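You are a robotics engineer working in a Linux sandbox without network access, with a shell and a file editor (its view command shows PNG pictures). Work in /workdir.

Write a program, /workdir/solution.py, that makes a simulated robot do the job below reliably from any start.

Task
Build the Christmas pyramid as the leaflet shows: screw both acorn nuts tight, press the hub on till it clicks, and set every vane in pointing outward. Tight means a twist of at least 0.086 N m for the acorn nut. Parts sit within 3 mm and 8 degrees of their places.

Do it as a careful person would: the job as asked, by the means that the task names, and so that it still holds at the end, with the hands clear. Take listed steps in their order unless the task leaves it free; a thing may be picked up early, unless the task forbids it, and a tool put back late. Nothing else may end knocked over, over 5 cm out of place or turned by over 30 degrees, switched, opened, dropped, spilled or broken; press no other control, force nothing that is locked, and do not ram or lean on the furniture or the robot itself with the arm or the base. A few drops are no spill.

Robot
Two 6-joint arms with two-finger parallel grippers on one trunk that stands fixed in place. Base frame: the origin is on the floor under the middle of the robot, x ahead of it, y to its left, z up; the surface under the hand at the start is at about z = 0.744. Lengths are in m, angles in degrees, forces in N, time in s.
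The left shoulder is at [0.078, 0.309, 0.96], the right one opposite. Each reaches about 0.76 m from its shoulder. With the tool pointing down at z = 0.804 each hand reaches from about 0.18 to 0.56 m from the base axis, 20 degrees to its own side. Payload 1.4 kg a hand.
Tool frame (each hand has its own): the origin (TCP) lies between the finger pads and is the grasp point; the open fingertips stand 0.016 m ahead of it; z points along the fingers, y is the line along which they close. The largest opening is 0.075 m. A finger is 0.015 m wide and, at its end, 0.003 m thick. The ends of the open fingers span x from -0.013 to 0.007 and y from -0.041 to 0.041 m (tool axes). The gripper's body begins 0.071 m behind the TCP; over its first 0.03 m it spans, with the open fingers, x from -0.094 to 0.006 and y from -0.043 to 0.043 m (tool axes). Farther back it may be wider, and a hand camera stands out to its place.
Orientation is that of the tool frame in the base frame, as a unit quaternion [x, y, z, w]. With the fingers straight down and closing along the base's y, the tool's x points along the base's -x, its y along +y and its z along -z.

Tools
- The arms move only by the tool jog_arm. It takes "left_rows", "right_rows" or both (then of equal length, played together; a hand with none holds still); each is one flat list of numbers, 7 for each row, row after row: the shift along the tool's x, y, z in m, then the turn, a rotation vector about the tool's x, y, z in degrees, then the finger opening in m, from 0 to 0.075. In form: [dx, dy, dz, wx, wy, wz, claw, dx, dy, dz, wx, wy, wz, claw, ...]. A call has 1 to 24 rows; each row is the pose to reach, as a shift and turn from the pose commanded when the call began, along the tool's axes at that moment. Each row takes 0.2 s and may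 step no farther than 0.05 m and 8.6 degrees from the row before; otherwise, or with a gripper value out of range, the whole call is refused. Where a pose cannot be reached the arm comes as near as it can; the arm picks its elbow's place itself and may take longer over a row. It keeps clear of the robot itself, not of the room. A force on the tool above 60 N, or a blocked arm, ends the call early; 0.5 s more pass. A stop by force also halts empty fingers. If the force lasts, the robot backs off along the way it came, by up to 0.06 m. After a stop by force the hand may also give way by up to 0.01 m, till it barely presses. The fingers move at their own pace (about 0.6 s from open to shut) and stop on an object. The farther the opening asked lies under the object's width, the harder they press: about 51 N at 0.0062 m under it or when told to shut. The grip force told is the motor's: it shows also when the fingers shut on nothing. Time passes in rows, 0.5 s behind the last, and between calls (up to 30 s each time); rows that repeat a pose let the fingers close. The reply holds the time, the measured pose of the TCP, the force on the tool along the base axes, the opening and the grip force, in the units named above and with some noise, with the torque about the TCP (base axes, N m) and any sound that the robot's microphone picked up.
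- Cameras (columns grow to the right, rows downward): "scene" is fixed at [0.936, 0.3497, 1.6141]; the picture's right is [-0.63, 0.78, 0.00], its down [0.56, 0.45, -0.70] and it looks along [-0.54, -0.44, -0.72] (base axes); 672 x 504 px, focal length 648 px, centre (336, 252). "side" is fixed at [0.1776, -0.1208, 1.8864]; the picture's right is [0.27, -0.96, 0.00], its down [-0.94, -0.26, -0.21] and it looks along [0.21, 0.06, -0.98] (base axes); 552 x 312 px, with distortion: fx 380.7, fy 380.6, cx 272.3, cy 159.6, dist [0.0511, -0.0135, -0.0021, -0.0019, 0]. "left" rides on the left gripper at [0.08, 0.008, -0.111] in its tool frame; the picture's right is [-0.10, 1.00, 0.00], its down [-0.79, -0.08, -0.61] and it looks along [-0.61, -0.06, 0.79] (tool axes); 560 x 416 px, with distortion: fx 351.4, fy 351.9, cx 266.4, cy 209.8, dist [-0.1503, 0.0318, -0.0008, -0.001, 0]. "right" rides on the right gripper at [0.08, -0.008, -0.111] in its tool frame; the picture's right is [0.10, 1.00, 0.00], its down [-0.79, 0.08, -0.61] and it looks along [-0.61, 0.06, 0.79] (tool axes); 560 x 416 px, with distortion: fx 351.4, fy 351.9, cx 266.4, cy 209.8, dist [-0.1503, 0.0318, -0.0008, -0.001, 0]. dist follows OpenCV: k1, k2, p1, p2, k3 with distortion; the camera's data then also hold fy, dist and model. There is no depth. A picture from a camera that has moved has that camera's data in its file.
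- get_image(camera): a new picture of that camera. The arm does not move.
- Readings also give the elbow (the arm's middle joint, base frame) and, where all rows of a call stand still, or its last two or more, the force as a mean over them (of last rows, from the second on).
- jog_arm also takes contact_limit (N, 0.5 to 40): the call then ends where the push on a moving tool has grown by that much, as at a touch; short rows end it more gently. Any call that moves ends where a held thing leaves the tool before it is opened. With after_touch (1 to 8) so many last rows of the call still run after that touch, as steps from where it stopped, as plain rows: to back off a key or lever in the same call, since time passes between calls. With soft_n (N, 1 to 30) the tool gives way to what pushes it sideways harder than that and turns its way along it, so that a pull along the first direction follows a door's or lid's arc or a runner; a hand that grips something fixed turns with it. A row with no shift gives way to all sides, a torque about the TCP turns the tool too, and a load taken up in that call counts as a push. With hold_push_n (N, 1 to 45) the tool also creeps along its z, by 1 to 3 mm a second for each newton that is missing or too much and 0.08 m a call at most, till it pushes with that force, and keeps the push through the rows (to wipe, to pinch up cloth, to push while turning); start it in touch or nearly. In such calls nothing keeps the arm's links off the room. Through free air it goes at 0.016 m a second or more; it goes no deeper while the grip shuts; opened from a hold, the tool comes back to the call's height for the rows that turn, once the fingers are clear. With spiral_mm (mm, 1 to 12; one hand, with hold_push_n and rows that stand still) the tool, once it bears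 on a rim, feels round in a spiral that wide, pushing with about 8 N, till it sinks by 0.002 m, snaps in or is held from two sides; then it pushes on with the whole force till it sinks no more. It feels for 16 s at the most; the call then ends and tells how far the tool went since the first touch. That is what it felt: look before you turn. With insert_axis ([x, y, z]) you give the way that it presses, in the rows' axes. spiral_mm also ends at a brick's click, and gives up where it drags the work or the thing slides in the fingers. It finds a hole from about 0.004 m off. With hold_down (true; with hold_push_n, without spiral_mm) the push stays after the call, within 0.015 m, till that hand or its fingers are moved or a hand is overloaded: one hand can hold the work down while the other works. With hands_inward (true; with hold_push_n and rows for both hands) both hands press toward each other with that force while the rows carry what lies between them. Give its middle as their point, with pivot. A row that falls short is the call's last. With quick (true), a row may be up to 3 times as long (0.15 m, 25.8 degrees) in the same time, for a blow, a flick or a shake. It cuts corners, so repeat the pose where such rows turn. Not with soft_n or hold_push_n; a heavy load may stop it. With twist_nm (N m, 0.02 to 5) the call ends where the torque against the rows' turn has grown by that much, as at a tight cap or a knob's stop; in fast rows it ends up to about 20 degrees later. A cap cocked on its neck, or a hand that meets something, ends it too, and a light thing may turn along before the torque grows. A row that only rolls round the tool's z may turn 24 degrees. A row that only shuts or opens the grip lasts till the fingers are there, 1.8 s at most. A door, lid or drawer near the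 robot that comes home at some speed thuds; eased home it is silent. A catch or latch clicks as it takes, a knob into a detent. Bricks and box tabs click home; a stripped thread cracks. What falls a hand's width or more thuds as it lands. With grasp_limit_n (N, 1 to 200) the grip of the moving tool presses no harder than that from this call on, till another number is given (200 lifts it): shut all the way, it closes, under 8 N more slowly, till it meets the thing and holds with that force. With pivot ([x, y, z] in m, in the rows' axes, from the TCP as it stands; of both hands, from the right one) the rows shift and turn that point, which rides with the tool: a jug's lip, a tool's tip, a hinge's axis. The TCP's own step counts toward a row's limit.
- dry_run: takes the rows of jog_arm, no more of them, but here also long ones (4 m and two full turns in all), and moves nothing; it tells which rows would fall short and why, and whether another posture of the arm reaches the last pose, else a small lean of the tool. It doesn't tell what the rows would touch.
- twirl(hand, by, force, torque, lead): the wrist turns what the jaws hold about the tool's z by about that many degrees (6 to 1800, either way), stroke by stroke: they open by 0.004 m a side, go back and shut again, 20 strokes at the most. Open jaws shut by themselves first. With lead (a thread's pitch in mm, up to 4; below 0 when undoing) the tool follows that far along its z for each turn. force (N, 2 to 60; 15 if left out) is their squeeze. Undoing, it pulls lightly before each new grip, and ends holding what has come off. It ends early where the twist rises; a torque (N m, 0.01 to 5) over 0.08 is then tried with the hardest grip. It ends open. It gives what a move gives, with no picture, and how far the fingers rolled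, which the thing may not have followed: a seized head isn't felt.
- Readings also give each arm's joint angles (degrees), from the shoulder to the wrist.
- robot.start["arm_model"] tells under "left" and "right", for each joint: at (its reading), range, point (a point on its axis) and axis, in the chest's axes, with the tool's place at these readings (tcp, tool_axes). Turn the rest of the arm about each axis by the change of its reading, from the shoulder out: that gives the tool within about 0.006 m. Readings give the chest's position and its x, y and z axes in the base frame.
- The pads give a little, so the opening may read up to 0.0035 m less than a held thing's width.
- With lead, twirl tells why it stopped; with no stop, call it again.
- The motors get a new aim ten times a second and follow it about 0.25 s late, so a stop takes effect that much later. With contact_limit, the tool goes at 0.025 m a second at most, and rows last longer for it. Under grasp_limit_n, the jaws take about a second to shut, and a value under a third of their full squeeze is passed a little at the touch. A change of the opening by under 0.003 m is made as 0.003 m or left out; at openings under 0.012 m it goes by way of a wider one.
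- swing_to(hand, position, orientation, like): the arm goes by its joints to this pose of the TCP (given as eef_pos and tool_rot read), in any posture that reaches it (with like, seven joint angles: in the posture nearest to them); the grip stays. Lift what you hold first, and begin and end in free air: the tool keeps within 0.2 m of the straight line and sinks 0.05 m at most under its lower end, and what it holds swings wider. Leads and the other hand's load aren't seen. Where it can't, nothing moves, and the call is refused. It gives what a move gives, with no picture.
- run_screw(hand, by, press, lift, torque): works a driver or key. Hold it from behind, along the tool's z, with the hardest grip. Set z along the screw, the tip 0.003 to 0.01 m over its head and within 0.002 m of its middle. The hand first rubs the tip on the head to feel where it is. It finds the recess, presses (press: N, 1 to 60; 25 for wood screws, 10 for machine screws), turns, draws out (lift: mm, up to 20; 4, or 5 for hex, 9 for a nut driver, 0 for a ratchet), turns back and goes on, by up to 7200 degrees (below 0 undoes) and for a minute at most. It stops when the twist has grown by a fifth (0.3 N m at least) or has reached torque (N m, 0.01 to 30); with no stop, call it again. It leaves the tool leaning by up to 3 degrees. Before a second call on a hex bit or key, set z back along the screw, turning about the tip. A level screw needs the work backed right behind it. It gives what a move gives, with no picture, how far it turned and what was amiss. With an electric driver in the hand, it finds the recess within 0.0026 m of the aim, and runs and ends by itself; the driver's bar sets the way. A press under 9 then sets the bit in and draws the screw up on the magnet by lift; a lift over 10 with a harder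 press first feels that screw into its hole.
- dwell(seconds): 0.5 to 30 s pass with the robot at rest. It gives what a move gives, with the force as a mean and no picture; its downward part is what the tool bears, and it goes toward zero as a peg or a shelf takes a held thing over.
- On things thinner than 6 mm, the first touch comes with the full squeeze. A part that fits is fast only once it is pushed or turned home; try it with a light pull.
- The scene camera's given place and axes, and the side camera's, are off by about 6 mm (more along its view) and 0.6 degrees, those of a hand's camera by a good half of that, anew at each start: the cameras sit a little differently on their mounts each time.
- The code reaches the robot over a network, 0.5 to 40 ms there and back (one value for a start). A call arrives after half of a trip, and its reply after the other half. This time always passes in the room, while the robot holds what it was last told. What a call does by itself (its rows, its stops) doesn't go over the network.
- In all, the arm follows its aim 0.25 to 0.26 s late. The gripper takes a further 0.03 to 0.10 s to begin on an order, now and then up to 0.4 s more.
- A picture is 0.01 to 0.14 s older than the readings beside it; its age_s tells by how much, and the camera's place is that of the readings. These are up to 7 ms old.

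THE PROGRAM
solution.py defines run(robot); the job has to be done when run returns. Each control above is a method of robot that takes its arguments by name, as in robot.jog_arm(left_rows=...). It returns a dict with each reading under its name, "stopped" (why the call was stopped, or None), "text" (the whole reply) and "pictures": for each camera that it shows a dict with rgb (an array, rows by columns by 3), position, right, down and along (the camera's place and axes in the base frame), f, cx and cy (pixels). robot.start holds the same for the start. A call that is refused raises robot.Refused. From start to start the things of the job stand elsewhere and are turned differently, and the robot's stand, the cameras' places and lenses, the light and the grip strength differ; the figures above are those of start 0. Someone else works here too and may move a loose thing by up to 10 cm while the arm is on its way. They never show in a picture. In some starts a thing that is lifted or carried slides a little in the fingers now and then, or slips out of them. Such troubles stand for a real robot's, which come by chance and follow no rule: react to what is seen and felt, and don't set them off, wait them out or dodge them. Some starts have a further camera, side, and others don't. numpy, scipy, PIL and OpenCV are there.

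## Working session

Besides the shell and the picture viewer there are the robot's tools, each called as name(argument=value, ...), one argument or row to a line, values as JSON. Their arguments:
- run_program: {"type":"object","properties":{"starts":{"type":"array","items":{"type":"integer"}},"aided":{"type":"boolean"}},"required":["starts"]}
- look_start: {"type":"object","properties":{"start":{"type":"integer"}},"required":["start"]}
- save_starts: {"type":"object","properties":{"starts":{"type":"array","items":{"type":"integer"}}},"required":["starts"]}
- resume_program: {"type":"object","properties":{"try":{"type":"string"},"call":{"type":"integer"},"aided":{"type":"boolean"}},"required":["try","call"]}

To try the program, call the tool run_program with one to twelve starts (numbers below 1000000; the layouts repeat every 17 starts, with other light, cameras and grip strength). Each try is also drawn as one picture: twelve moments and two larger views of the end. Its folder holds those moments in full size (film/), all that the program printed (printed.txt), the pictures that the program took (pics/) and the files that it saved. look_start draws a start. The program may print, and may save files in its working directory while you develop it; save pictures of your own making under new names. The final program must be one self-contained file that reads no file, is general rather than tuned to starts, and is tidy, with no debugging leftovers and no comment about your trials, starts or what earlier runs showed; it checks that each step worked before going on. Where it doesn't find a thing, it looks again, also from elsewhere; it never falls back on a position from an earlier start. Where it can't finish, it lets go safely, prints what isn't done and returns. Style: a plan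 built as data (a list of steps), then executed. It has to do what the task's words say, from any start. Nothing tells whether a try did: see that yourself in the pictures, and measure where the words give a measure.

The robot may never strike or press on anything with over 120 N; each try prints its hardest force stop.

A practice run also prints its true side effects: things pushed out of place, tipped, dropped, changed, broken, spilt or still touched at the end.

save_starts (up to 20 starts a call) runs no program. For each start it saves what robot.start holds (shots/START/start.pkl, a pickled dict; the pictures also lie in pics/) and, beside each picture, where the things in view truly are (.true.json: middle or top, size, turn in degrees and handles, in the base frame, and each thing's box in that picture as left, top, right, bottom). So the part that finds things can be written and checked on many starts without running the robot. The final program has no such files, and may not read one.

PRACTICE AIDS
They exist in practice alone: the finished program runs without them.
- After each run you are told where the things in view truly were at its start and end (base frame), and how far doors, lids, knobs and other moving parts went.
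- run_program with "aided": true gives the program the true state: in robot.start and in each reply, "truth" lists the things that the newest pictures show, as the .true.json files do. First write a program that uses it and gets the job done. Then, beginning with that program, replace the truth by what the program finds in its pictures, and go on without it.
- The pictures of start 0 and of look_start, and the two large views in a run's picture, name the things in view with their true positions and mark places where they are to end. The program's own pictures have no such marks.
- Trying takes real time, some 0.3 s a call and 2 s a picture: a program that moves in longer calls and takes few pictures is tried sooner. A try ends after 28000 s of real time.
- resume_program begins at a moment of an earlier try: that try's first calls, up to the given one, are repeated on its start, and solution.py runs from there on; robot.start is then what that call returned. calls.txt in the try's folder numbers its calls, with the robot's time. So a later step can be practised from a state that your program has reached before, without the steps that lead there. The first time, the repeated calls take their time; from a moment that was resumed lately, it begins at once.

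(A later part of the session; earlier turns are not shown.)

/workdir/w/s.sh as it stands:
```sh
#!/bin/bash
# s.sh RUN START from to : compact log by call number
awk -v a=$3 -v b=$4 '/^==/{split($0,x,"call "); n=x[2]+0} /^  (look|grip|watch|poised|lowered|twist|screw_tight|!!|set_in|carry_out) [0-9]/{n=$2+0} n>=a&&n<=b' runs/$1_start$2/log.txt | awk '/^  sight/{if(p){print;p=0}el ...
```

View /workdir/runs/061_start175/film.png

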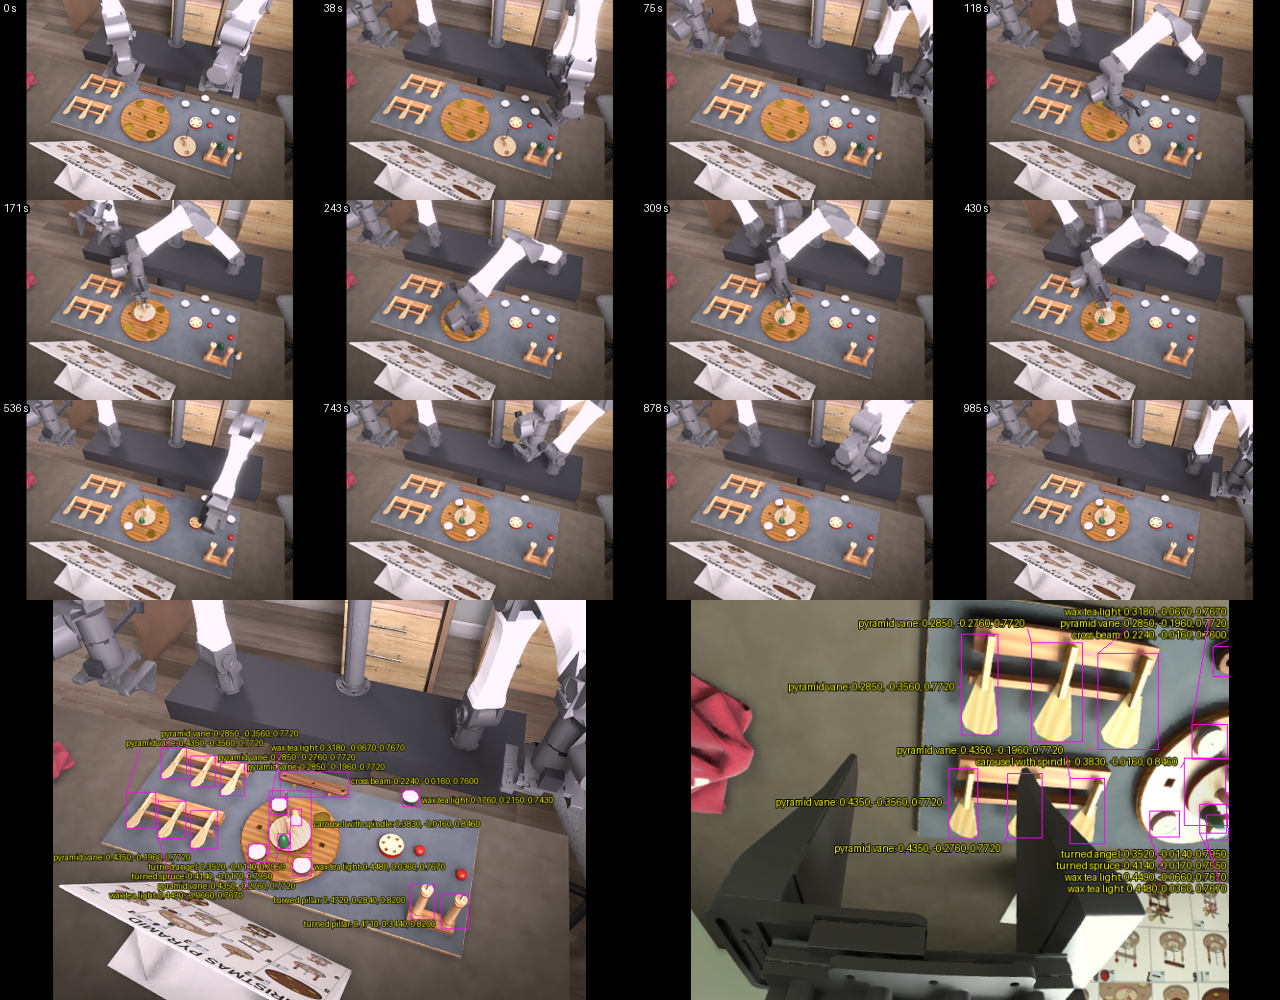

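```bash
cd /workdir && bash w/s.sh 061 175 278 312 | cut -c1-200 | head -70; ls runs | grep -E "start(5|22|39|56|73|90|107|124|141|158|175)$"
```

```text
 look 278 l q 0.79 [0.5 0.7 0.9 -0.1 0.3 -0.1] base [0.6 -0.3 -0.1] 
 sight tea light q 0.89 122 [0.3 0 1.7 0 -0.6 0] 0.87/19 0.78/103
 poised 282 [0.5 -0.4 0.3 -0.1 -0.1 -0.1]
 lowered 284 True [0.7 -0.6 0.7 -0.2 -0.1 -0.1] w 37.1
 look 285 r q 0.83 [0 0 0 0 0 0] base [0.2 0.3 0.4] 
 look 286 l q 0.79 [-0.2 -0.3 0.1 0.1 0.1 -0.2] base [0 -0.4 -0.4] 
 sight tea light q 0.94 69 [-1.8 -0.2 2.4 0 -1.7 -0.1] 0.64/5 0.92/64
 sits [0 -1.5 -0.7 -0.9 0.1 0]
 look 289 r q 0.83 [0 0 0.1 0 0 0] base [-0.5 0.1 0.4] 
 look 290 l q 0.81 [0.6 0.1 -1.1 0.1 0 0] base [0.6 -0.3 -0.2] 
 still_there tea light q 0.92 127 [-0.6 -0.9 -0.7 -0.4 1. 0] 0.81/33 0.91/94
== set in tea light attempt 0 call 290 t 634
 choose take tea light L pose 0 grip 0 yaw 0 lean -180 cost inf
 choose take tea light L pose 0 grip 0 yaw 0 lean -180 cost inf
set in tea light: the tea light cannot be taken where it lies
== set in tea light attempt 1 call 290 t 634
 inspect tea light [-206. 232. -11.] tilt 0
 look 297 l q 0.85 [0.4 0.3 0.6 0 -0.1 0.1] base [-0.3 -0.1 0.1] 
 look 300 l q 0.89 [-0.7 -0.5 0 0 -0.1 0.1] base [0.1 -0.2 0] 
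 examine 0.71 tea light [-206. 232. -11.] tilt 0
 choose take tea light L pose 0 grip 0 yaw 0 lean -180 cost inf
 choose take tea light L pose 0 grip 0 yaw 0 lean -180 cost inf
set in tea light: the tea light cannot be taken where it lies
== set in tea light attempt 2 call 300 t 673
 inspect tea light [-206. 232. -11.] tilt 0
 look 303 l q 0.85 [0.9 0.5 0.2 0 0.1 0.1] base [-0.3 -0.1 0.1] 
 look 306 l q 0.90 [-0.7 -0.6 0.1 -0.1 -0.1 -0.1] base [0.1 -0.1 0] 
 examine 0.71 tea light [-206. 231. -11.] tilt 0
 choose take tea light L pose 0 grip 0 yaw 0 lean -180 cost inf
 choose take tea light L pose 0 grip 0 yaw 0 lean -180 cost inf
set in tea light: the tea light cannot be taken where it lies
== set in tea light attempt 3 call 306 t 697
 inspect tea light [-206. 231. -11.] tilt 0
 look 309 l q 0.84 [0.6 0.6 0 0 0.1 0] base [-0.2 -0.1 0.1] 
 look 312 l q 0.89 [0.3 -0.1 0 0 -0.1 0.2] base [0.2 -0.2 0] 
 examine 0.72 tea light [-206. 231. -11.] tilt 0
 choose take tea light L pose 0 grip 0 yaw 0 lean -180 cost inf
 choose take tea light L pose 0 grip 0 yaw 0 lean -180 cost inf
set in tea light: the tea light cannot be taken where it lies
== set in tea light attempt 4 call 312 t 720
 inspect tea light [-206. 231. -11.] tilt 0
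002_start5
005_start5
007_start22
007_start5
008_start22
009_start22
010_start22
014_start22
015_start22
016_start22
017_start22
018_start22
019_start22
020_start22
021_start22
022_start22
023_start22
024_start22
025_start22
026_start22
027_start22
028_start22
031_start39
034_start39
038_start56
040_start56
042_start73
045_start107
053_start124
055_start141
058_start158
061_start175
```

```bash
cd /workdir && cat src/70_plan.py
```

```text
# ---------------------------------------------------------------------------
# Planning: clear postures, and clear ways between them.
# ---------------------------------------------------------------------------

LEANS = np.unique(np.outer((-1, 1), np.r_[0:43:7, 46:63:4, 68:181:8]))


@functools.lru_cache(maxsize=None)
def holds_on(kind):
    """Tool poses in a part's frame by grip, yaw and lean, and their costs: infinite where the hand fouls the part."""
    turns = spin(np.radians(kind.yaws))[:, None] @ pose(rot(np.outer(-LEANS * DEG, Y)) @ DOWN)
    tools, costs = [], []
    for grip in kind.grips:
        tools.append(at(*grip.point) @ tilted((grip.roll, 0)) @ turns @ shift(-PAD))
        balls, clear = gripper_balls(grip.width * MM), True
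        for solid in kind.shape.solids:
            gripped = solid.distance(np.array([grip.point]) * MM)[0] < 0
            narrow = not grip.roll and np.ptp(solid.corners[:, 1]) < grip.width * MM
            chosen = balls[:len(PALM_BALLS)] if gripped or narrow else balls
            centres = apply(tools[-1], chosen[:, :3])
            gaps = solid.distance(centres.reshape(-1, 3)).reshape(centres.shape[:-1]) - chosen[:, 3]
            clear &= gaps.min(axis=-1) > 1.5 * MM
        costs.append(np.where(clear, grip.cost, np.inf))
    return np.array(tools), np.array(costs)


class Planner:
    MARGIN = 14 * MM

    def __init__(self, bench):
        self.bench = bench
        self.leeway = 0.0  # how much of the padding round the hands may be used up

    def gaps_to(self, nodes, centres, radii):
        """How far balls are from these nodes, up to the margin."""
        points, radii = centres.reshape(-1, 3), np.broadcast_to(radii, centres.shape[:-1]).ravel()
        gaps = np.full(len(points), self.MARGIN)
        low, high = points.T - (radii + self.MARGIN), points.T + (radii + self.MARGIN)
        low, high = np.ascontiguousarray(low), np.ascontiguousarray(high)
        least, most = low.min(axis=1), high.max(axis=1)
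        for node in nodes:
            where = node.pose
            corners = apply(where, node.shape.corners)
            start, end = corners.min(axis=0), corners.max(axis=0)
            if np.any(start > most) or np.any(end < least):
                continue
            near = np.flatnonzero(np.all((low < end[:, None]) & (high > start[:, None]), axis=0))
            for chosen in (near[radii[near] < 8 * MM], near[radii[near] >= 8 * MM]):
                if len(chosen):
                    farthest = self.MARGIN + radii[chosen].max()
                    distance = node.shape.distance(apply(inverse(where), points[chosen]), farthest)
                    gaps[chosen] = np.minimum(gaps[chosen], distance - radii[chosen])
        return gaps.reshape(centres.shape[:-1])

    def gaps(self, hand, joints, width, other_arm, skip=None, load=None):
        """Centres of the hand's balls in a stack of postures, and their gaps."""
        bench = self.bench
        centres, radii, own = hand.balls(joints, width)
        if load is not None:
            centres = np.concatenate([centres, apply(hand.tool_at(joints) @ load.local, load.dots)], axis=1)
            radii = np.r_[radii, np.full(len(load.dots), 1.5 * MM)]
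        things = [node for node in bench.things + [bench.table] if not (node.rides_on(hand.tool) or node is skip)]
        gaps = self.gaps_to(things, centres, radii)
        some = (radii > 12 * MM) | (np.arange(len(radii)) % 6 == 0)
        gaps[:, some] = np.minimum(gaps[:, some], self.gaps_to(other_arm, centres[:, some], 1.5 * radii[some] + 0.03))
        gaps[:, :own.shape[1]] = np.minimum(gaps[:, :own.shape[1]], own)
        # The robot keeps off its shelf by its own readings, wherever the hand truly is.
        read = apply(hand.arm.forward(joints) @ inverse(hand.tool_at(joints)), centres[:, some])
        shelf = Node(at(2, 0, 0), shape=TRUNK_SHAPE)
        gaps[:, some] = np.minimum(gaps[:, some], self.gaps_to([shelf], read, radii[some]))
        return centres, gaps

    def costs(self, hand, tools, width, skip=None, least=0.0, other_arm=None):
        """How awkward tool poses are: near the arm's limits or near things. Infinite where they are not to be had."""
        costs, other_arm = np.full(len(tools), np.inf), other_arm or hand.partner.parked_nodes
        near = np.flatnonzero(hand.solve(tools, rounds=0)[1] > -8 * DEG) if len(tools) else ()
        for first in range(0, len(near), 200):
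            joints, room = hand.solve(tools[near[first:first + 200]], rounds=4)
            reached = (room > 2.5 * DEG) & (joints[:, 2] < 160 * DEG)
            if reached.any():
                joints, room = joints[reached], room[reached]
                gaps = self.gaps(hand, joints, width, other_arm, skip)[1]
                tight, bulky = gaps.min(axis=1), gaps[:, :len(PALM_BALLS)].min(axis=1)
                cost = (2 * np.exp(-room / (6 * DEG)) + np.exp((joints[:, 2] / DEG - 150) / 10)
                        + 1.5 * np.exp(np.minimum((least - tight) / (2 * MM), 2))
                        + 2 * np.exp(-np.maximum(bulky, 0) / (5 * MM)))
                costs[near[first:first + 200][reached]] = np.where(tight >= least - self.leeway, cost, np.inf)
        return costs

    def hold_costs(self, hand, part, wheres, rise, wanted=True):
        """Costs by pose, grip, yaw and lean of coming in to the part, gripping it and lifting it by rise."""
        local, costs = holds_on(part.kind)
        tools = np.array(wheres)[:, None, None, None] @ local
        slant = np.abs(tools[..., 2, 1])
        costs = costs + 0.8 * angle_between(tools[..., :3, 2], -Z) ** 2 + 8 * slant ** 2
        costs[~((tools[..., 2, 2] < 0.1) & (slant < part.kind.slant) & wanted)] = np.inf
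        for k, grip in enumerate(part.kind.grips):
            for up, back, width in ((0, 0, grip.opening), (rise, 0, grip.width), (0, grip.back, grip.opening),
                                    (0, grip.back / 2, grip.opening), (0, 0, grip.width)):
                alive = costs[:, k] < np.inf
                stage = shift(up * Z) @ tools[:, k][alive] @ at(0, 0, -back)
                costs[:, k][alive] += self.costs(hand, stage, width * MM, part) / 2
        return costs

    def stations(self, hand, joints):
        """Postures above the given one, some drawn in toward the arm's foot or pushed away from it."""
        tool = hand.tool_at(joints)
        inward = unit((hand.arm.foot - tool[:3, 3]) * [1, 1, 0])
        offsets = [up * Z + back * inward
                   for up in (0.0, 0.025, 0.06, 0.11, 0.17, 0.25) for back in (-0.05, 0, 0.05, 0.13)]
        found, room = hand.solve(shift(np.array(offsets)) @ tool)
        return found[room > 3 * DEG]

    def route(self, hand, goal):
        """Corners of a short way in joint space that keeps the margin, save near its two ends."""
        ends, other = np.array([hand.joints, goal]), hand.partner
        width, other_arm = max(hand.width, hand.opening), other.nodes(other.joints)
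        end_centres, end_gaps = self.gaps(hand, ends, width, other_arm, load=hand.held)

        def spare(postures):
            centres, gaps = self.gaps(hand, postures, width, other_arm, load=hand.held)
            ways = [norm(centres - end) for end in end_centres]
            needs = [gap.min() / 2 + gap / 2 - 2 * MM + 0.12 * way for gap, way in zip(end_gaps, ways)]
            lows = [end[:, 2].min() - 8 * MM + 0.5 * way for end, way in zip(end_centres, ways)]
            over = centres[..., 2] - np.minimum(np.minimum(*lows), self.bench.kit.position[2] + 60 * MM)
            return np.minimum(gaps - np.minimum(np.minimum(*needs), self.MARGIN - MM), over).min(axis=1)

        def snag(a, b):
            postures = np.linspace(a, b, int(norm((b - a) * hand.LEVERS) / 0.009) + 4)
            for sample in (postures[2::5], postures):
                spares = spare(sample)
                if spares.min() < 0:
                    return sample[np.argmin(spares)]
            return None

        if snag(*ends) is None:
            return ends
        nodes = np.vstack([self.stations(hand, joints) for joints in (ends[0], ends[1], ends.mean(axis=0))])
        for _ in range(3):
            nodes = np.vstack([ends, nodes[spare(nodes) >= 0]]) if len(nodes) else ends
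            way = self.shortest(nodes * hand.LEVERS, lambda a, b: snag(nodes[a], nodes[b]), hand.LEVERS)
            if way:
                return nodes[way]
            scatter = nodes[RANDOM.integers(len(nodes), size=150)] + RANDOM.normal(size=(150, 6)) * 0.05 / hand.LEVERS
            nodes = np.vstack([nodes[2:], np.clip(scatter, *(hand.arm.limits + [8 * DEG, -16 * DEG]).T)])
        return None

    @staticmethod
    def shortest(points, snag, scale):
        """The shortest way from point 0 to point 1. Legs are checked only once a way would use them."""
        legs = points - points[:, None]
        squares = norm(legs) ** 2 + 1e-9
        lengths, checked = norm(legs) + 0.03, set()
        for _ in range(90):
            distances, before = dijkstra(lengths, indices=0, return_predecessors=True)
            if distances[1] == np.inf:
                break
            way = [1]
            while way[0] != 0:
                way.insert(0, before[way[0]])
            for a, b in set(zip(way, way[1:])) - checked:
                found = snag(a, b)
                if found is not None:
                    offsets = found * scale - points[:, None]
                    share = np.clip(np.sum(offsets * legs, axis=2) / squares, 0, 1)
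                    lengths += 0.1 * np.exp(-(norm(offsets - share[..., None] * legs) / 0.04) ** 2)
                    lengths[a, b] = lengths[b, a] = np.inf
                    break
                checked.add((a, b))
            else:
                return way
        return None

    def travel(self, hand, tool):
        """Takes the hand through free air to a pose."""
        goal, room = hand.solve(tool)
        if room < DEG:
            raise Trouble(f"out of reach for the {hand.side} hand")
        hand.anchor()
        corners, path = self.route(hand, goal), []
        if corners is None:
            hand.glide(shift(0.05 * Z) @ hand.pose, step=8 * MM)
            corners = self.route(hand, goal)
        if corners is None:
            raise Trouble(f"no clear way for the {hand.side} hand")
        for a, b in zip(corners, corners[1:]):
            count = int(max(norm((b - a) * hand.LEVERS) / 0.024, norm(b - a) / (5 * DEG))) + 2
            path += [a + (b - a) * np.sin(np.pi / 2 * (k + 1) / count) ** 2 for k in range(count)]
        if not hand.follow(path + [goal], free=True) and norm((goal - hand.joints) * hand.LEVERS) > 0.02:
            raise Trouble(f"the {hand.side} hand was stopped on its way")

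    @staticmethod
    def eyes(hand, target, distance):
        """Camera poses round a target, and for each its share of the distance, its steepness and its swing."""
        options = np.array(list(itertools.product((1, 1.25, 1.6), range(15, 91, 10), range(-100, 101, 20))), float)
        pitch, yaw = options[:, 1] * DEG, heading(target - hand.arm.foot) + options[:, 2] * DEG
        along = np.c_[np.cos(pitch) * np.cos(yaw), np.cos(pitch) * np.sin(yaw), -np.sin(pitch)]
        right = np.c_[-np.sin(yaw), np.cos(yaw), 0 * yaw]
        axes = np.stack([right, np.cross(along, right), along], axis=-1)
        return pose(axes @ rot(-8 * DEG * X), target - along * distance * options[:, :1]), options.T

    def handiest(self, hand, eyes, misses, other_arm=None):
        """The tool pose for the best of these camera poses, and its cost."""
        tools = eyes @ inverse(hand.eye)
        misses = misses + 10 * (norm(tools[:, :3, 3] - hand.arm.foot) < 0.16)
        for chosen in np.array_split(np.argsort(misses), 5):
            costs = misses[chosen] + self.costs(hand, tools[chosen], OPEN, None, self.MARGIN - MM, other_arm)
            if costs.min() < np.inf:
                return tools[chosen[np.argmin(costs)]], costs.min()
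        return None, np.inf

    def viewpoint(self, hand, target, distance, steep, swing):
        """Where a hand sees the target, about this steeply and this far round from its arm's side."""
        eyes, (shares, steeps, swings) = self.eyes(hand, target, distance)
        misses = 4 * (shares - 1) + ((steeps - steep) / 20) ** 2 + ((swings - swing) / 30) ** 2
        return self.handiest(hand, eyes, misses)

    def vantage(self, worker, tools):
        """Where the other hand sees a held part across the worker's own line of sight, clear of these tool poses."""
        helper, part = worker.partner, worker.held
        target = (part.position + part.middle) / 2 - 10 * MM * Z
        eyes, (shares, steeps, _) = self.eyes(helper, target, 0.24 + 0.5 * part.shape.radius)
        places = eyes[:, :3, 3]
        probes = apply(part.pose, np.vstack([part.dots[::len(part.dots) // 6 + 1], np.outer((0, -5, -10), Z) * MM]))
        blockers = worker.nodes(worker.joints) + [thing for thing in self.bench.things if thing is not part]
        hidden = np.zeros((len(probes), len(places)), bool)
        for node, (k, probe) in itertools.product(blockers, enumerate(probes)):
            hidden[k] |= node.shape.blocks(*(apply(inverse(node.pose), p) for p in (probe, places)), 0)
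        along = unit(target - places) @ unit(target - worker.camera.position)
        misses = 3 * (shares - 1) + ((steeps - 28) / 20) ** 2 + 6 * along ** 4 + 6 * hidden.mean(axis=0)
        other_arm = [node for joints in (worker.joints, *worker.solve(tools)[0]) for node in worker.nodes(joints)]
        return self.handiest(helper, eyes, misses, other_arm)[0]

    def park(self, hand):
        if norm(difference(hand.pose, hand.berth) * np.repeat([1, 0.1], 3)) > 0.04:
            self.travel(hand, hand.berth)

    def go(self, hand, tool):
        """Gets the other arm out of the way, if need be by making room for it, then travels."""
        try:
            self.park(hand.partner)
        except Trouble:
            self.park(hand)
            self.park(hand.partner)
        self.travel(hand, tool)
```

```bash
cd /workdir && for r in 058_start158 055_start141 053_start124 045_start107; do echo "## $r"; grep -E "tea light" runs/$r/log.txt | grep -E "examine|choose|==|cannot|put_down" | cut -c1-140 | head -30; done
```

```text
## 058_start158
  examine 0.84 tea light [-136.  290.    1.] tilt 0
  examine 0.47 tea light [ 42. 188.  18.] tilt 87
  examine 0.84 tea light [-118.  363.    1.] tilt 0
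  examine 0.78 tea light [-136.  150.    1.] tilt 0
  examine 0.72 tea light [-190.  231.   -5.] tilt 25
  examine 0.73 tea light [-190.  231.   -5.] tilt 25
== set in tea light attempt 0 call 134 t 322 wall 434 cpu 39
 choose take tea light R pose 0 grip 0 yaw 180 lean 0 cost 1.1
== set in tea light attempt 0 call 195 t 445 wall 609 cpu 47
 choose take tea light L pose 0 grip 0 yaw 345 lean -42 cost 2.7
== set in tea light attempt 0 call 234 t 522 wall 728 cpu 51
 choose take tea light L pose 0 grip 0 yaw 285 lean -21 cost 1.6
== set in tea light attempt 0 call 259 t 572 wall 797 cpu 54
 choose take tea light L pose 0 grip 0 yaw 285 lean -14 cost 1.4
## 055_start141
  examine 0.83 tea light [-135.  290.    1.] tilt 0
  examine 0.79 tea light [-182.  231.   -2.] tilt 38
  examine 0.76 tea light [-136.  150.    1.] tilt 0
  examine 0.73 tea light [-117.  363.    1.] tilt 0
  examine 0.80 tea light [-181.  231.   -2.] tilt 39
== set in tea light attempt 0 call 256 t 552 wall 939 cpu 47
 choose take tea light R pose 0 grip 0 yaw 165 lean 7 cost 1.1
== set in tea light attempt 0 call 281 t 602 wall 987 cpu 50
 choose take tea light L pose 1 grip 0 yaw 15 lean -21 cost 1.6
== set in tea light attempt 0 call 304 t 648 wall 1033 cpu 53
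 choose take tea light L pose 1 grip 0 yaw 300 lean -21 cost 1.5
== set in tea light attempt 0 call 330 t 703 wall 1086 cpu 57
 choose take tea light L pose 0 grip 0 yaw 0 lean -180 cost inf
 choose take tea light L pose 0 grip 0 yaw 0 lean -62 cost 1.1
 choose stopover tea light L pose 97 grip 0 yaw 0 lean -58 cost 4.4
  examine 0.71 tea light [  5. 321.   0.] tilt 0
 choose take tea light L pose 0 grip 0 yaw 315 lean 0 cost 1.1
## 053_start124
  examine 0.82 tea light [-135.  290.    1.] tilt 0
  examine 0.83 tea light [-118.  363.    1.] tilt 0
  examine 0.75 tea light [-136.  150.    0.] tilt 0
  examine 0.71 tea light [-182.  232.   -1.] tilt 36
  examine 0.68 tea light [-182.  232.   -2.] tilt 37
  examine 0.67 tea light [-182.  232.   -2.] tilt 37
== set in tea light attempt 0 call 125 t 307 wall 512 cpu 46
 choose take tea light R pose 0 grip 0 yaw 240 lean 7 cost 1.1
== set in tea light attempt 0 call 150 t 357 wall 597 cpu 50
 choose take tea light L pose 1 grip 0 yaw 30 lean -21 cost 1.6
== set in tea light attempt 0 call 173 t 403 wall 676 cpu 53
 choose take tea light L pose 1 grip 0 yaw 300 lean -21 cost 1.5
== set in tea light attempt 0 call 200 t 458 wall 759 cpu 57
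 choose take tea light L pose 0 grip 0 yaw 345 lean -42 cost 5.4
## 045_start107
  examine 0.79 tea light [-135.  290.    1.] tilt 0
  examine 0.50 tea light [ 65. 230.  17.] tilt 94
  examine 0.77 tea light [-136.  150.    0.] tilt 0
  examine 0.74 tea light [-117.  363.    1.] tilt 0
  examine 0.48 tea light [-203.  229.  -11.] tilt 0
  examine 0.54 tea light [-192.  241.    7.] tilt 94
  examine 0.59 tea light [-209.  307.   66.] tilt 110
== set in tea light attempt 0 call 185 t 504 wall 779 cpu 84
 choose take tea light R pose 0 grip 0 yaw 150 lean 0 cost 1.1
== set in tea light attempt 0 call 212 t 559 wall 852 cpu 88
 choose take tea light L pose 1 grip 0 yaw 0 lean -21 cost 1.6
== set in tea light attempt 0 call 240 t 614 wall 937 cpu 92
  examine 0.66 tea light [-195.  233.   -4.] tilt 21
  examine 0.66 tea light [-195.  233.   -4.] tilt 21
 choose take tea light L pose 1 grip 0 yaw 195 lean -21 cost 1.5
== set in tea light attempt 0 call 273 t 697 wall 1033 cpu 101
 choose take tea light L pose 0 grip 0 yaw 0 lean -35 cost 2.8
```

```bash
cd /workdir && cat src/60_hand.py; cat w/harness.py
```

```text
# ---------------------------------------------------------------------------
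# A hand: its shape, where it truly is, and how to move it through friction.
# ---------------------------------------------------------------------------

OPEN = 0.075
DOWN = np.diag([-1.0, 1, -1])
PAD = np.array([-1, 0, 9]) * MM
# Sections through a finger: z, x of its front and back edges, y of its inner and outer faces.
FINGER = np.array([(14, 6.6, -4.6, -0.7, 2.4), (-12.2, 7.2, -29.2, 0.25, 6.6), (-50, 7.5, -66, 2.45, 22)])


def finger_shape(side):
    sections = FINGER * [1, 1, 1, side, side]
    solids = [Convex([(x, y, s[0]) for s in sections[k:k + 2] for x in s[1:3] for y in s[3:]]) for k in (0, 1)]
    carriage = box((-94, 7.5), (side * 2, side * 23), (-68, -50))
    lines = [Line(sections[:, [1, 4, 0]]), Line(np.vstack([sections[0, [1, 3, 0]], sections[:2, [2, 3, 0]]]))]
    return Shape([], lines, solids + [carriage])


def finger_balls():
    """Balls (x, y, z, radius) that fill the finger on the side of positive y."""
    balls = []
    for z in (14, 10.5, 6, 1, -5, -11, -18, -26, -36, -48, -58):
        front, back, inner, outer = (np.interp(-z, -FINGER[:, 0], FINGER[:, k]) for k in range(1, 5))
        inner, back = max(inner, 0), back - 2 if z > -40 else -94
        radius = (outer - inner) / 2 + 0.6
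        count = int(np.ceil((front - back - 2 * radius) / (1.2 * radius + 1.5))) + 1
        balls += [(x, inner + radius, z, radius) for x in np.linspace(back + radius, front - radius, count)]
    return np.array(balls) * MM


FINGER_SHAPES = {side: finger_shape(side) for side in (-1, 1)}
FINGER_BALLS = finger_balls()
PALM_SHAPE = Shape([box((-94, 6), (-46, 46), (-86, -53)), Turned([(31, -200), (31, -86)], (-44, 0))])
BOOM_SHAPE = Shape([box((-20, 75), (-13, 13), (-132, -112)), box((72, 103), (-21, 21), (-136, -104))])
PALM_BALLS = np.array([(x, y, -69, 20) for x in (-80, -56, -32, -8) for y in (-29, -10, 10, 29)]
                      + [(-44, 0, z, 35) for z in (-105, -135)] + [(x, 0, -122, 16) for x in (-5, 12, 29, 46, 63)]
                      + [(87, 0, -120, 28)]) * MM
# The shelf that the arms stand on, with its front edges, and the mast.
TRUNK_SHAPE = Shape([], [Line([(160, -350, z), (160, 350, z)]) for z in (793, 858)],
                    [box((-130, 160), (-442, 442), (793, 858)), Turned([(45, 860), (35, 1700)], (-40, 0))])
# Radii of the foot, the upper arm, the elbow, the forearm, the wrist and its motor.
LINK_RADII = (50, 45, 44, 38, 46, 42)


def gripper_balls(width):
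    finger = FINGER_BALLS + [0, width / 2, 0, 0]
    return np.vstack([PALM_BALLS, finger, finger * [1, -1, 1, 1]])


class Trouble(Exception):
    """A step did not work out."""


class Cramped(Trouble):
    """No hand has the reach or the room for what is to be done."""


class Hand:
    """One arm with its gripper and camera.

    The readings miss the truth by degrees, so a Kalman filter learns from every picture: the joints'
    offsets and sag, the place of the foot, the camera's seat, a shift that grows as the arm stretches out,
    and a local rest that fades with travel.
    """

    OFFSET, SAG, FOOT, MOUNT, STRETCH, REST = (slice(k, k + 6) for k in range(0, 36, 6))
    PLAY = np.array([0.19, 0.04, 0.01, 0.03, 0.06, 0.04]) * DEG
    LOADED_PLAY = np.array([0, 0, 0, 0.1, 0.08, 0.1]) * DEG
    LEVERS = np.array([0.45, 0.4, 0.35, 0.22, 0.2, 0.13])
    STIFFNESS = np.array([80, 80, 80, 10, 10, 10])
    REST_COV = spread(0.9, 0.2)
    UNSURE_PLAY = np.array([0.06, 0.03, 0.02, 0.05, 0.06, 0.12]) * DEG

    def __init__(self, robot, side):
        start = robot.start
        self.robot, self.side, self.arm = robot, side, Arm(start, side)
        self.state = np.zeros(36)
        self.state[self.SAG] = np.array([0, 1.3, 0.3, 5.5, 6.5, 0]) * DEG
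        self.cov = block_diag(np.diag(np.array([0, 0.6, 0.5, 3, 1.5, 2.5]) * DEG) ** 2,
                              np.diag(np.array([0, 1, 1, 2.5, 4, 0]) * DEG) ** 2,
                              spread(15, (0.7, 0.8, 1.2)), spread(3.2, 0.35), spread((7, 4, 3), 0), self.REST_COV)
        # The more the wrist's pitch is off, the more a stretched arm falls short.
        coupling = np.eye(36)
        coupling[self.STRETCH.start, 3] = -0.15
        self.cov = coupling @ self.cov @ coupling.T
        self.joints, self.slack, self.clicked = self.arm.read(start), np.zeros(6), False
        self.drag = np.c_[np.zeros(6), [0.22, 0.25, 0.3, 0.28, 0.32, 0.28]] * DEG
        self.drag_cov = np.tile(np.diag([0.12, 0.15]) ** 2 * DEG ** 2, (6, 1, 1))
        self.command, self.adrift, self.seen_at = self.arm.forward(self.joints), True, self.joints
        self.mount = inverse(self.command) @ camera_pose(start["pictures"][side])
        self.opening, self.held, self.partner, self.finger_looks = OPEN, None, None, 0
        self.camera = Node(np.eye(4))
        self.tool = Node(np.eye(4), parent=self.camera)
        lengths = norm(np.diff(self.arm.skeleton(self.joints), axis=0)) / MM
        self.links = [Shape([Turned([(0.6 * r, -r), (r, -0.4 * r), (r, length + 0.4 * r), (0.6 * r, length + r)])])
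                      for r, length in zip(LINK_RADII, lengths)]
        self.note(start)
        self.berth = pose(DOWN, self.arm.foot * [1, 1.35, 1] + [0.21, 0, 0.08])
        self.parked_nodes = self.nodes(self.solve(self.berth)[0])

    # What the hand knows of itself.

    def note(self, reply):
        joints = self.arm.read(reply)
        self.pass_through(joints)
        self.reply, self.width = reply, reply[self.side + "_gripper_width"]
        self.empty = self.width < 1.5 * MM or reply[self.side + "_grip_force"] < 1
        self.clicked |= re.search("heard.*(snap|click)", reply.get("text", "")) is not None
        self.force, self.torque = (np.array(reply[self.side + key]) for key in ("_ft_force", "_wrist_torque"))
        self.update_nodes()

    def update_nodes(self):
        self.pose = self.tool_at(self.joints)
        self.camera.local, self.tool.local = self.pose @ self.eye, inverse(self.eye)

    def pass_through(self, joints):
        self.slack = np.clip(self.slack - (joints - self.joints), -self.PLAY, self.PLAY)
        self.joints = joints

    def overhang(self, joints):
        """The lever of the hand's weight about each joint."""
        frames = self.arm.frames(joints)
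        weight = apply(frames[5] @ self.arm.tool, [-0.04, 0, -0.11])
        levers = [weight - apply(frame, point) for frame, point in zip(frames, self.arm.points)]
        axes = [frame[..., :3, :3] @ axis for frame, axis in zip(frames, self.arm.axes)]
        return np.stack([r[..., 0] * a[..., 1] - r[..., 1] * a[..., 0] for r, a in zip(levers, axes)], axis=-1)

    def true_joints(self, joints):
        overhang = self.overhang(joints)
        sag = self.state[self.SAG] * overhang + self.LOADED_PLAY * np.tanh(overhang / 0.003)
        return joints + self.slack + self.state[self.OFFSET] + sag

    @property
    def stand(self):
        return nudged(shift(self.arm.foot), self.state[self.FOOT]) @ shift(-self.arm.foot)

    def tool_at(self, joints):
        rest = self.state[self.REST] + self.arm.stretch(joints)[..., None] * self.state[self.STRETCH]
        return nudged(self.stand @ self.arm.forward(self.true_joints(joints)), rest)

    @property
    def eye(self):
        """The camera's pose in the tool frame."""
        return nudged(self.mount, self.state[self.MOUNT])

    def solve(self, tools, rounds=7):
        """Joint readings that truly put the tool at these poses, and the room left to the limits."""
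        joints, room = self.arm.solve(inverse(self.stand) @ tools)
        for _ in range(rounds):
            joints, room = self.arm.solve(self.arm.forward(joints) @ inverse(self.tool_at(joints)) @ tools)
        return joints, room

    def nodes(self, joints):
        """The hand as solids: two fingers, palm, camera boom, then the links."""
        tool = self.tool_at(joints)
        nodes = [Node(tool @ shift(side * self.width / 2 * Y), shape=FINGER_SHAPES[side]) for side in (-1, 1)]
        nodes += [Node(tool, shape=PALM_SHAPE), Node(tool, shape=BOOM_SHAPE)]
        points = apply(self.stand, self.arm.skeleton(self.true_joints(joints)))
        nodes += [Node(pose(tilt_onto(Z, b - a), a), shape=link) for a, b, link in zip(points, points[1:], self.links)]
        for node in nodes:
            node.margin = 1.5 * MM
        return nodes

    def balls(self, joints, width):
        """Balls that fill palm, fingers and arm in a stack of postures: centres, radii and gaps to its own links."""
        local = gripper_balls(width)
        points = apply(self.stand, self.arm.skeleton(self.true_joints(joints)))
        centres, radii = [apply(self.tool_at(joints), local[:, :3])], [local[:, 3]]
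        for link, count in ((1, 8), (3, 8), (4, 3), (5, 3)):
            share = np.linspace(0, 1, count)[:, None]
            centres.append(points[:, link, None] * (1 - share) + points[:, link + 1, None] * share)
            radii.append(np.full(count, LINK_RADII[link] * MM))
        links = np.concatenate([points[:, :1] - 0.04 * Z, points[:, :1], centres[1], centres[2][:, :-2]], axis=1)
        own = norm(centres[0][:, :len(PALM_BALLS), None] - links[:, None]).min(axis=2) - PALM_BALLS[:, 3] - 0.035
        return np.concatenate(centres, axis=1), np.concatenate(radii), own

    def loosen(self, doubt=0):
        """Frees the camera's node for a fit, as far as its pose is unsure. Gives that pose's slope by the state."""
        tool, eye = self.pose, self.camera.position
        carried = lever(eye - tool[:3, 3])
        by_joint = carried @ self.arm.jacobian(self.true_joints(self.joints))
        slope = np.hstack([by_joint, by_joint * self.overhang(self.joints), lever(eye - self.arm.foot),
                           block_diag(tool[:3, :3], tool[:3, :3]), carried * self.arm.stretch(self.joints), carried])
        self.cov[self.REST, self.REST] += doubt
        self.camera.cov = slope @ self.cov @ slope.T
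        return slope

    def forget(self):
        """Lets what was learnt of the last posture fade with the way gone since."""
        way = self.joints - self.seen_at
        keep = np.ones(36)
        keep[self.REST] = np.exp(-norm(way) / 0.6 - 0.01)
        self.state, self.cov, self.seen_at = self.state * keep, self.cov * np.outer(keep, keep), self.joints
        play = self.arm.jacobian(self.joints) * self.UNSURE_PLAY * min(norm(way) / DEG, 1)
        self.cov[self.REST, self.REST] += (1 - keep[-1] ** 2) * self.REST_COV + play @ play.T
        self.update_nodes()

    def learn(self, slope, twist, cov):
        """Takes over what a fit made of slope @ state: its change and its new covariance."""
        before = slope @ self.cov @ slope.T
        gain = np.linalg.solve(before, slope @ self.cov).T
        self.state = self.state + gain @ twist
        self.cov = self.cov - gain @ (before - cov) @ gain.T
        self.cov = (self.cov + self.cov.T) / 2
        self.update_nodes()

    # Moving.

    def friction(self, joints):
        """How far each joint trails its command."""
        return self.drag[:, 1] + np.abs(self.overhang(joints)) * [0, 0.8, 0.2, 0.5, 0, 0] * DEG

    def learn_drag(self, lead, miss):
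        """A Kalman filter for each joint's standing error and friction, from where a free move ended."""
        slopes = np.c_[np.ones(6), lead]
        self.drag_cov += np.diag([0.025, 0.012]) ** 2 * DEG ** 2
        along = np.einsum("jab,jb->ja", self.drag_cov, slopes) * (np.abs(lead) > 0.9)[:, None]
        gains = along / (np.sum(along * slopes, axis=1) + (0.22 * DEG) ** 2)[:, None]
        self.drag += gains * np.clip(miss, -0.8 * DEG, 0.8 * DEG)[:, None]
        self.drag_cov -= gains[:, :, None] * along[:, None]

    def send(self, commands, **options):
        """Plays joint commands as rows. Tells whether they ran to their end."""
        tools = [self.command]
        for tool in self.arm.forward(np.array(commands)):
            step = difference(tool, tools[-1])
            count = int(max(norm(step[:3]) / 0.048, norm(step[3:]) / (8.4 * DEG))) + 1
            tools += list(nudged(tools[-1], np.linspace(0, step, count + 1)[1:]))
        for first in range(1, len(tools), 24):
            steps = inverse(self.command) @ tools[first:first + 24]
            shifts, turns = np.round(steps[:, :3, 3], 4), np.round(rotvec(steps[:, :3, :3]) / DEG, 2)
            rows = np.c_[shifts, turns, np.full(len(steps), self.opening)]
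            reply = self.robot.jog_arm(**{self.side + "_rows": rows.ravel().tolist()}, **options)
            self.command = self.command @ pose(rot(turns[-1] * DEG), shifts[-1])
            done = not reply["stopped"] and "out of reach" not in reply["text"]
            if not done:
                self.command = self.arm.forward(self.arm.read(reply))
                self.adrift = self.partner.adrift = True
                break
        self.note(reply)
        if self.held is not None and ("left the tool" in reply["text"] or self.empty):
            part, self.held = self.held, None
            part.fix_to(None)
            raise Trouble(f"the {part.name} slipped out of the fingers")
        return done

    def anchor(self):
        """Rows count from the last command, which any stop leaves unknown. A swing on the spot sets it anew."""
        if self.adrift:
            tool, like = self.arm.forward(self.joints), list(self.reply[self.side + "_joint angles"])
            position, turn = np.round(tool[:3, 3], 4), np.round(Rotation.from_matrix(tool[:3, :3]).as_quat(), 4)
            with contextlib.suppress(self.robot.Refused):
                self.note(self.robot.swing_to(hand=self.side, position=position.tolist(), orientation=turn.tolist(),
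                                              like=like))
                self.command, self.adrift = pose(Rotation.from_quat(turn).as_matrix(), position), False

    def strain(self, joints, force, torque=(0, 0, 0)):
        """How far the joints' commands must lead for the pads to exert a force and a torque."""
        torque = torque + np.cross(self.tool_at(joints)[:3, :3] @ PAD, force)
        return self.arm.jacobian(self.true_joints(joints)).T @ np.r_[force, torque] / self.STIFFNESS

    def resting(self, joints):
        """The command that just holds a posture."""
        return joints + self.drag[:, 0] + (0 if self.held is None else self.strain(joints, self.held.kind.weight * Z))

    def follow(self, path, free=False, push=0, **options):
        """Runs through postures, a row each, with every joint led by as much as it trails. May push down as well."""
        lead, commands = np.zeros(6), []
        for joints in path:
            lead = np.clip(lead + (joints - self.joints) / (0.1 * DEG), -1, 1)
            commands.append(self.resting(joints) + lead * self.friction(joints) + self.strain(joints, -push * Z))
            self.pass_through(joints)
        done = self.send(commands, **options)
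        if done and free:
            miss = path[-1] - self.joints
            self.adrift |= np.abs(miss).max() > 2 * DEG
            if not self.adrift:
                self.learn_drag(lead, miss)
            self.adrift |= norm(self.arm.jacobian(self.joints)[:3] @ miss) > 4 * MM
        return done

    def press(self, force, torque=(0, 0, 0), rows=3):
        """Leans on what the hand touches."""
        strain = self.strain(self.joints, force, torque)
        return self.send([self.resting(self.joints) + strain * min((k + 1) / rows, 1) for k in range(rows + 2)])

    def line(self, start, goal, step):
        """Postures along the straight way between two tool poses, and the room they leave to the limits."""
        way = difference(goal, start)
        count = int(max(norm(way[:3]), norm(way[3:]) * 0.12) / step) + 1
        return self.solve(nudged(start, np.linspace(0, way, count + 1)[1:]))

    def glide(self, *goals, step=4 * MM, **options):
        """Moves along straight lines, as far as the arm reaches."""
        self.anchor()
        paths, rooms = zip(*(self.line(a, b, step) for a, b in zip((self.pose,) + goals, goals)))
        path = np.vstack(paths)[np.minimum.accumulate(np.concatenate(rooms)) > DEG]
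        return len(path) > 0 and self.follow(path, **options)

    def settle(self, goal):
        """Glides to a pose, and again while friction leaves the tool too high or too low."""
        for _ in range(4):
            self.glide(goal, step=2 * MM)
            if abs(self.pose[2, 3] - goal[2, 3]) < 1.5 * MM:
                break

    def jaws(self, opening, squeeze=None):
        self.opening = float(np.clip(opening, 0, OPEN))
        rows, options = (7, {"grasp_limit_n": squeeze}) if squeeze else (3, {})
        return self.send([self.resting(self.joints)] * rows, **options)
"""dev harness: builds sol.py from src, wraps the robot, checkpoints"""
import glob,sys,os,pickle,time,json,types,traceback
sys.path.insert(0,'/workdir/w')
sol=types.ModuleType('sol'); sys.modules['sol']=sol
for _f in sorted(glob.glob(os.environ.get('SRC','/workdir/src')+'/*.py')): exec(compile(open(_f).read(),_f,'exec'),sol.__dict__)
from sol import *
from truth import truth
from mont import mont
np.set_printoptions(suppress=True,precision=2,linewidth=200)
_s=open('/workdir/w/dev.py').read(); exec(_s[_s.index('def draw'):])
def kitpose(T):
    g=lambda n:np.array([t['centre'] for t in T if n in t['name']])
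    v=g('vane');p=g('pillar');b=g('beam'); u=p.mean(0)-v.mean(0); a=np.arctan2(u[1],u[0])-np.arctan2(0.59,0.112)
    R=rot(a*Z); return pose(R,np.vstack([v,p,b]).mean(0)-R@np.array([(-23.9*6+88*2-160)/9+1,(-260*6+660)/9,(25.7*6+73*2+13)/9])*MM)
REAL=[None]
class Rob:
    def __init__(s,r): REAL[0]=r; s.n=0
    def __getstate__(s): return dict(n=s.n)
    def __setstate__(s,d): s.__dict__.update(d)
    def __getattr__(s,k):
        a=getattr(REAL[0],k)
        if k in('start','Refused'): return a
        def f(**kw):
            s.n+=1; r=a(**kw)
            odd=[l for l in r.get('text','').split('\n') if l and not l.startswith(('left_','right_','chest','t:','left joints allow','right joints allow'))]
            if odd and k!='get_image': print('  !!',s.n,k,odd)
            return r
        return f
def _vs(v): d=dict(v.__dict__); return dict(picture=dict(rgb=v.rgb.astype(np.uint8),f=v.focal[0],fy=v.focal[1],cx=v.centre[0]+.5,cy=v.centre[1]+.5,dist=v.lens),camera=v.camera,blockers=v.blockers,quality=d.get('quality',0))
def _vl(v,d): View.__init__(v,d['picture'],d['camera'],d['blockers']); v.quality=d['quality']
View.__getstate__=_vs; View.__setstate__=_vl
def ck(obj,n): pickle.dump(obj,open(f'ck_{n}.pkl','wb')); print('CHECKPOINT',n)
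def hook_look():
    L=Bench.look
    def look(s,hand,*a,**k):
        b=hand.pose; b0=s.base.pose; v=L(s,hand,*a,**k); print('  look',s.robot.n,hand.side,'q %.2f'%v.quality,tw(difference(hand.pose,b)),'base',tw(difference(s.base.pose,b0))[[0,1,5]]); v.n=s.robot.n; return v
    Bench.look=look
    M=Bench.measure
    def measure(s,part,views,*a,**k):
        b=part.local; f=M(s,part,views,*a,**k); print('  measure',part.name,'q %.2f'%f.quality,f.count,tw(difference(part.local,b))); snap(s,views[-1]); return f
    Bench.measure=measure
def snap(b,v,tag=''):
    n=getattr(v,'n',0); th=[b.tray,b.base]+b.parts
    cv2.imwrite(f'o{n:04d}{tag}.jpg',draw(v,th,s=1.5,gamma=.8),[1,90])
    pickle.dump((v,[(t.name,t.pose) for t in th]),open(f'v{n:04d}{tag}.pkl','wb'))
def seed(b,T,extra=()):
    K=b.kit.local=kitpose(T); c=spread(1,1)
    add=lambda n,w:b.parts.append(Part(n,w,c))
    add('beam',K@shift(np.array(BATTENS)*MM))
    for p in RACK_PEGS: add('vane',K@shift(np.array(p)*MM))
    for p in STAND_HOLES: add('pillar',K@shift(np.array(p)*MM))
    for t in T:
        for n in('tea light','angel','spruce','carousel'):
            if n in t['name']: add(n,pose(rot(Z*(t['yaw']+90)*DEG),[*t['centre'][:2],K[2,3]-.012*(t['foot_top_z'][0]<K[2,3]-.006)]))
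    for n,p,y in extra: add(n,K@shift(np.array(p)*MM)@spin(y*DEG))
def st(h,tag=''): print(tag,'w %.1f'%(h.width/MM),'g',h.reply[h.side+'_grip_force'],'F',h.force,'T',h.torque)
class _Any:
    def __new__(c,*a): return object.__new__(c)
class _U(pickle.Unpickler):
    def find_class(s,m,n): return _Any if n in('Kind','Grip','Hold','Robot') else super().find_class(m,n)
def fixarm(h):
    a=h.arm; wrist=apply(a.tool,a.wrist); outward=np.cross(a.axes[1],Z); bulge=a.shoulder+a.links[0]+a.links[1]*0.16*np.exp(76j*DEG)
    a.bones=[(0,a.foot),(1,a.points[1]),(2,a.points[2]),(2,a.foot+bulge.real*outward+bulge.imag*Z),(3,a.points[3]),(3,wrist),(3,wrist+0.072*a.axes[4]*np.sign(a.axes[4]@outward))]
    L=norm(np.diff(a.skeleton(h.joints),axis=0))/MM
    h.links=[Shape([Turned([(0.6*r,-r),(r,-0.4*r),(r,l+0.4*r),(0.6*r,l+r)])]) for r,l in zip(LINK_RADII,L)]
def restore(robot,f):
    REAL[0]=robot; o=_U(open('/workdir/runs/'+f,'rb')).load(); b=o[0] if isinstance(o,tuple) else o.bench
    for p in b.parts: q=Part(p.name,p.local); p.kind,p.shape,p.dots=q.kind,q.shape,q.dots; [setattr(p,k,v) for k,v in q.__dict__.items() if not hasattr(p,k)]
    if not isinstance(b.trunk.shape.drawn[0],Line): b.trunk.local=at(8 if 'start48' not in f else 0,0,4)
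    b.trunk.shape=TRUNK_SHAPE; b.base.shape=base_shape(); b.tray.shape=tray_shape()
    b.hands[0].partner,b.hands[1].partner=b.hands[::-1]
    for h in b.hands:
        if len(h.state)==30: h.state=np.insert(h.state,[24]*6,0); h.cov=np.insert(np.insert(h.cov,[24]*6,0,0),[24]*6,0,1); h.cov[24:30,24:30]=spread((12,4,3),0); h.arm.straight=h.arm.limits[2,0]-8*DEG
        fixarm(h); h.clicked=getattr(h,'clicked',False); h.update_nodes(); h.berth=pose(DOWN, h.arm.foot * [1, 1.35, 1] + [0.21, 0, 0.08]); h.parked_nodes=h.nodes(h.solve(h.berth)[0])
    return o
def hook_follow():
    F=Hand.follow
    def follow(s,path,free=False,**k):
        q0,b0=s.joints,s.drag.copy(); r=F(s,path,free,**k)
        if free and r:
            with open('moves.pkl','ab') as f: pickle.dump(dict(side=s.side,q0=q0,aim=path[-1],q=s.joints,bias=b0,lead=s.lead,n=len(path),over=s.overhang(s.joints),held=s.held and s.held.name,J=s.arm.jacobian(s.joints),last=path[-1]-path[max(len(path)-3,0)]),f)
        return r
    Hand.follow=follow

def mkjob(b):
    J=Job.__new__(Job); J.bench=b; J.planner=Planner(b); J.finder=Finder(b,J.planner); J.handler=Handler(b,J.planner); J.plan=make_plan(); J.results={}; return J
```

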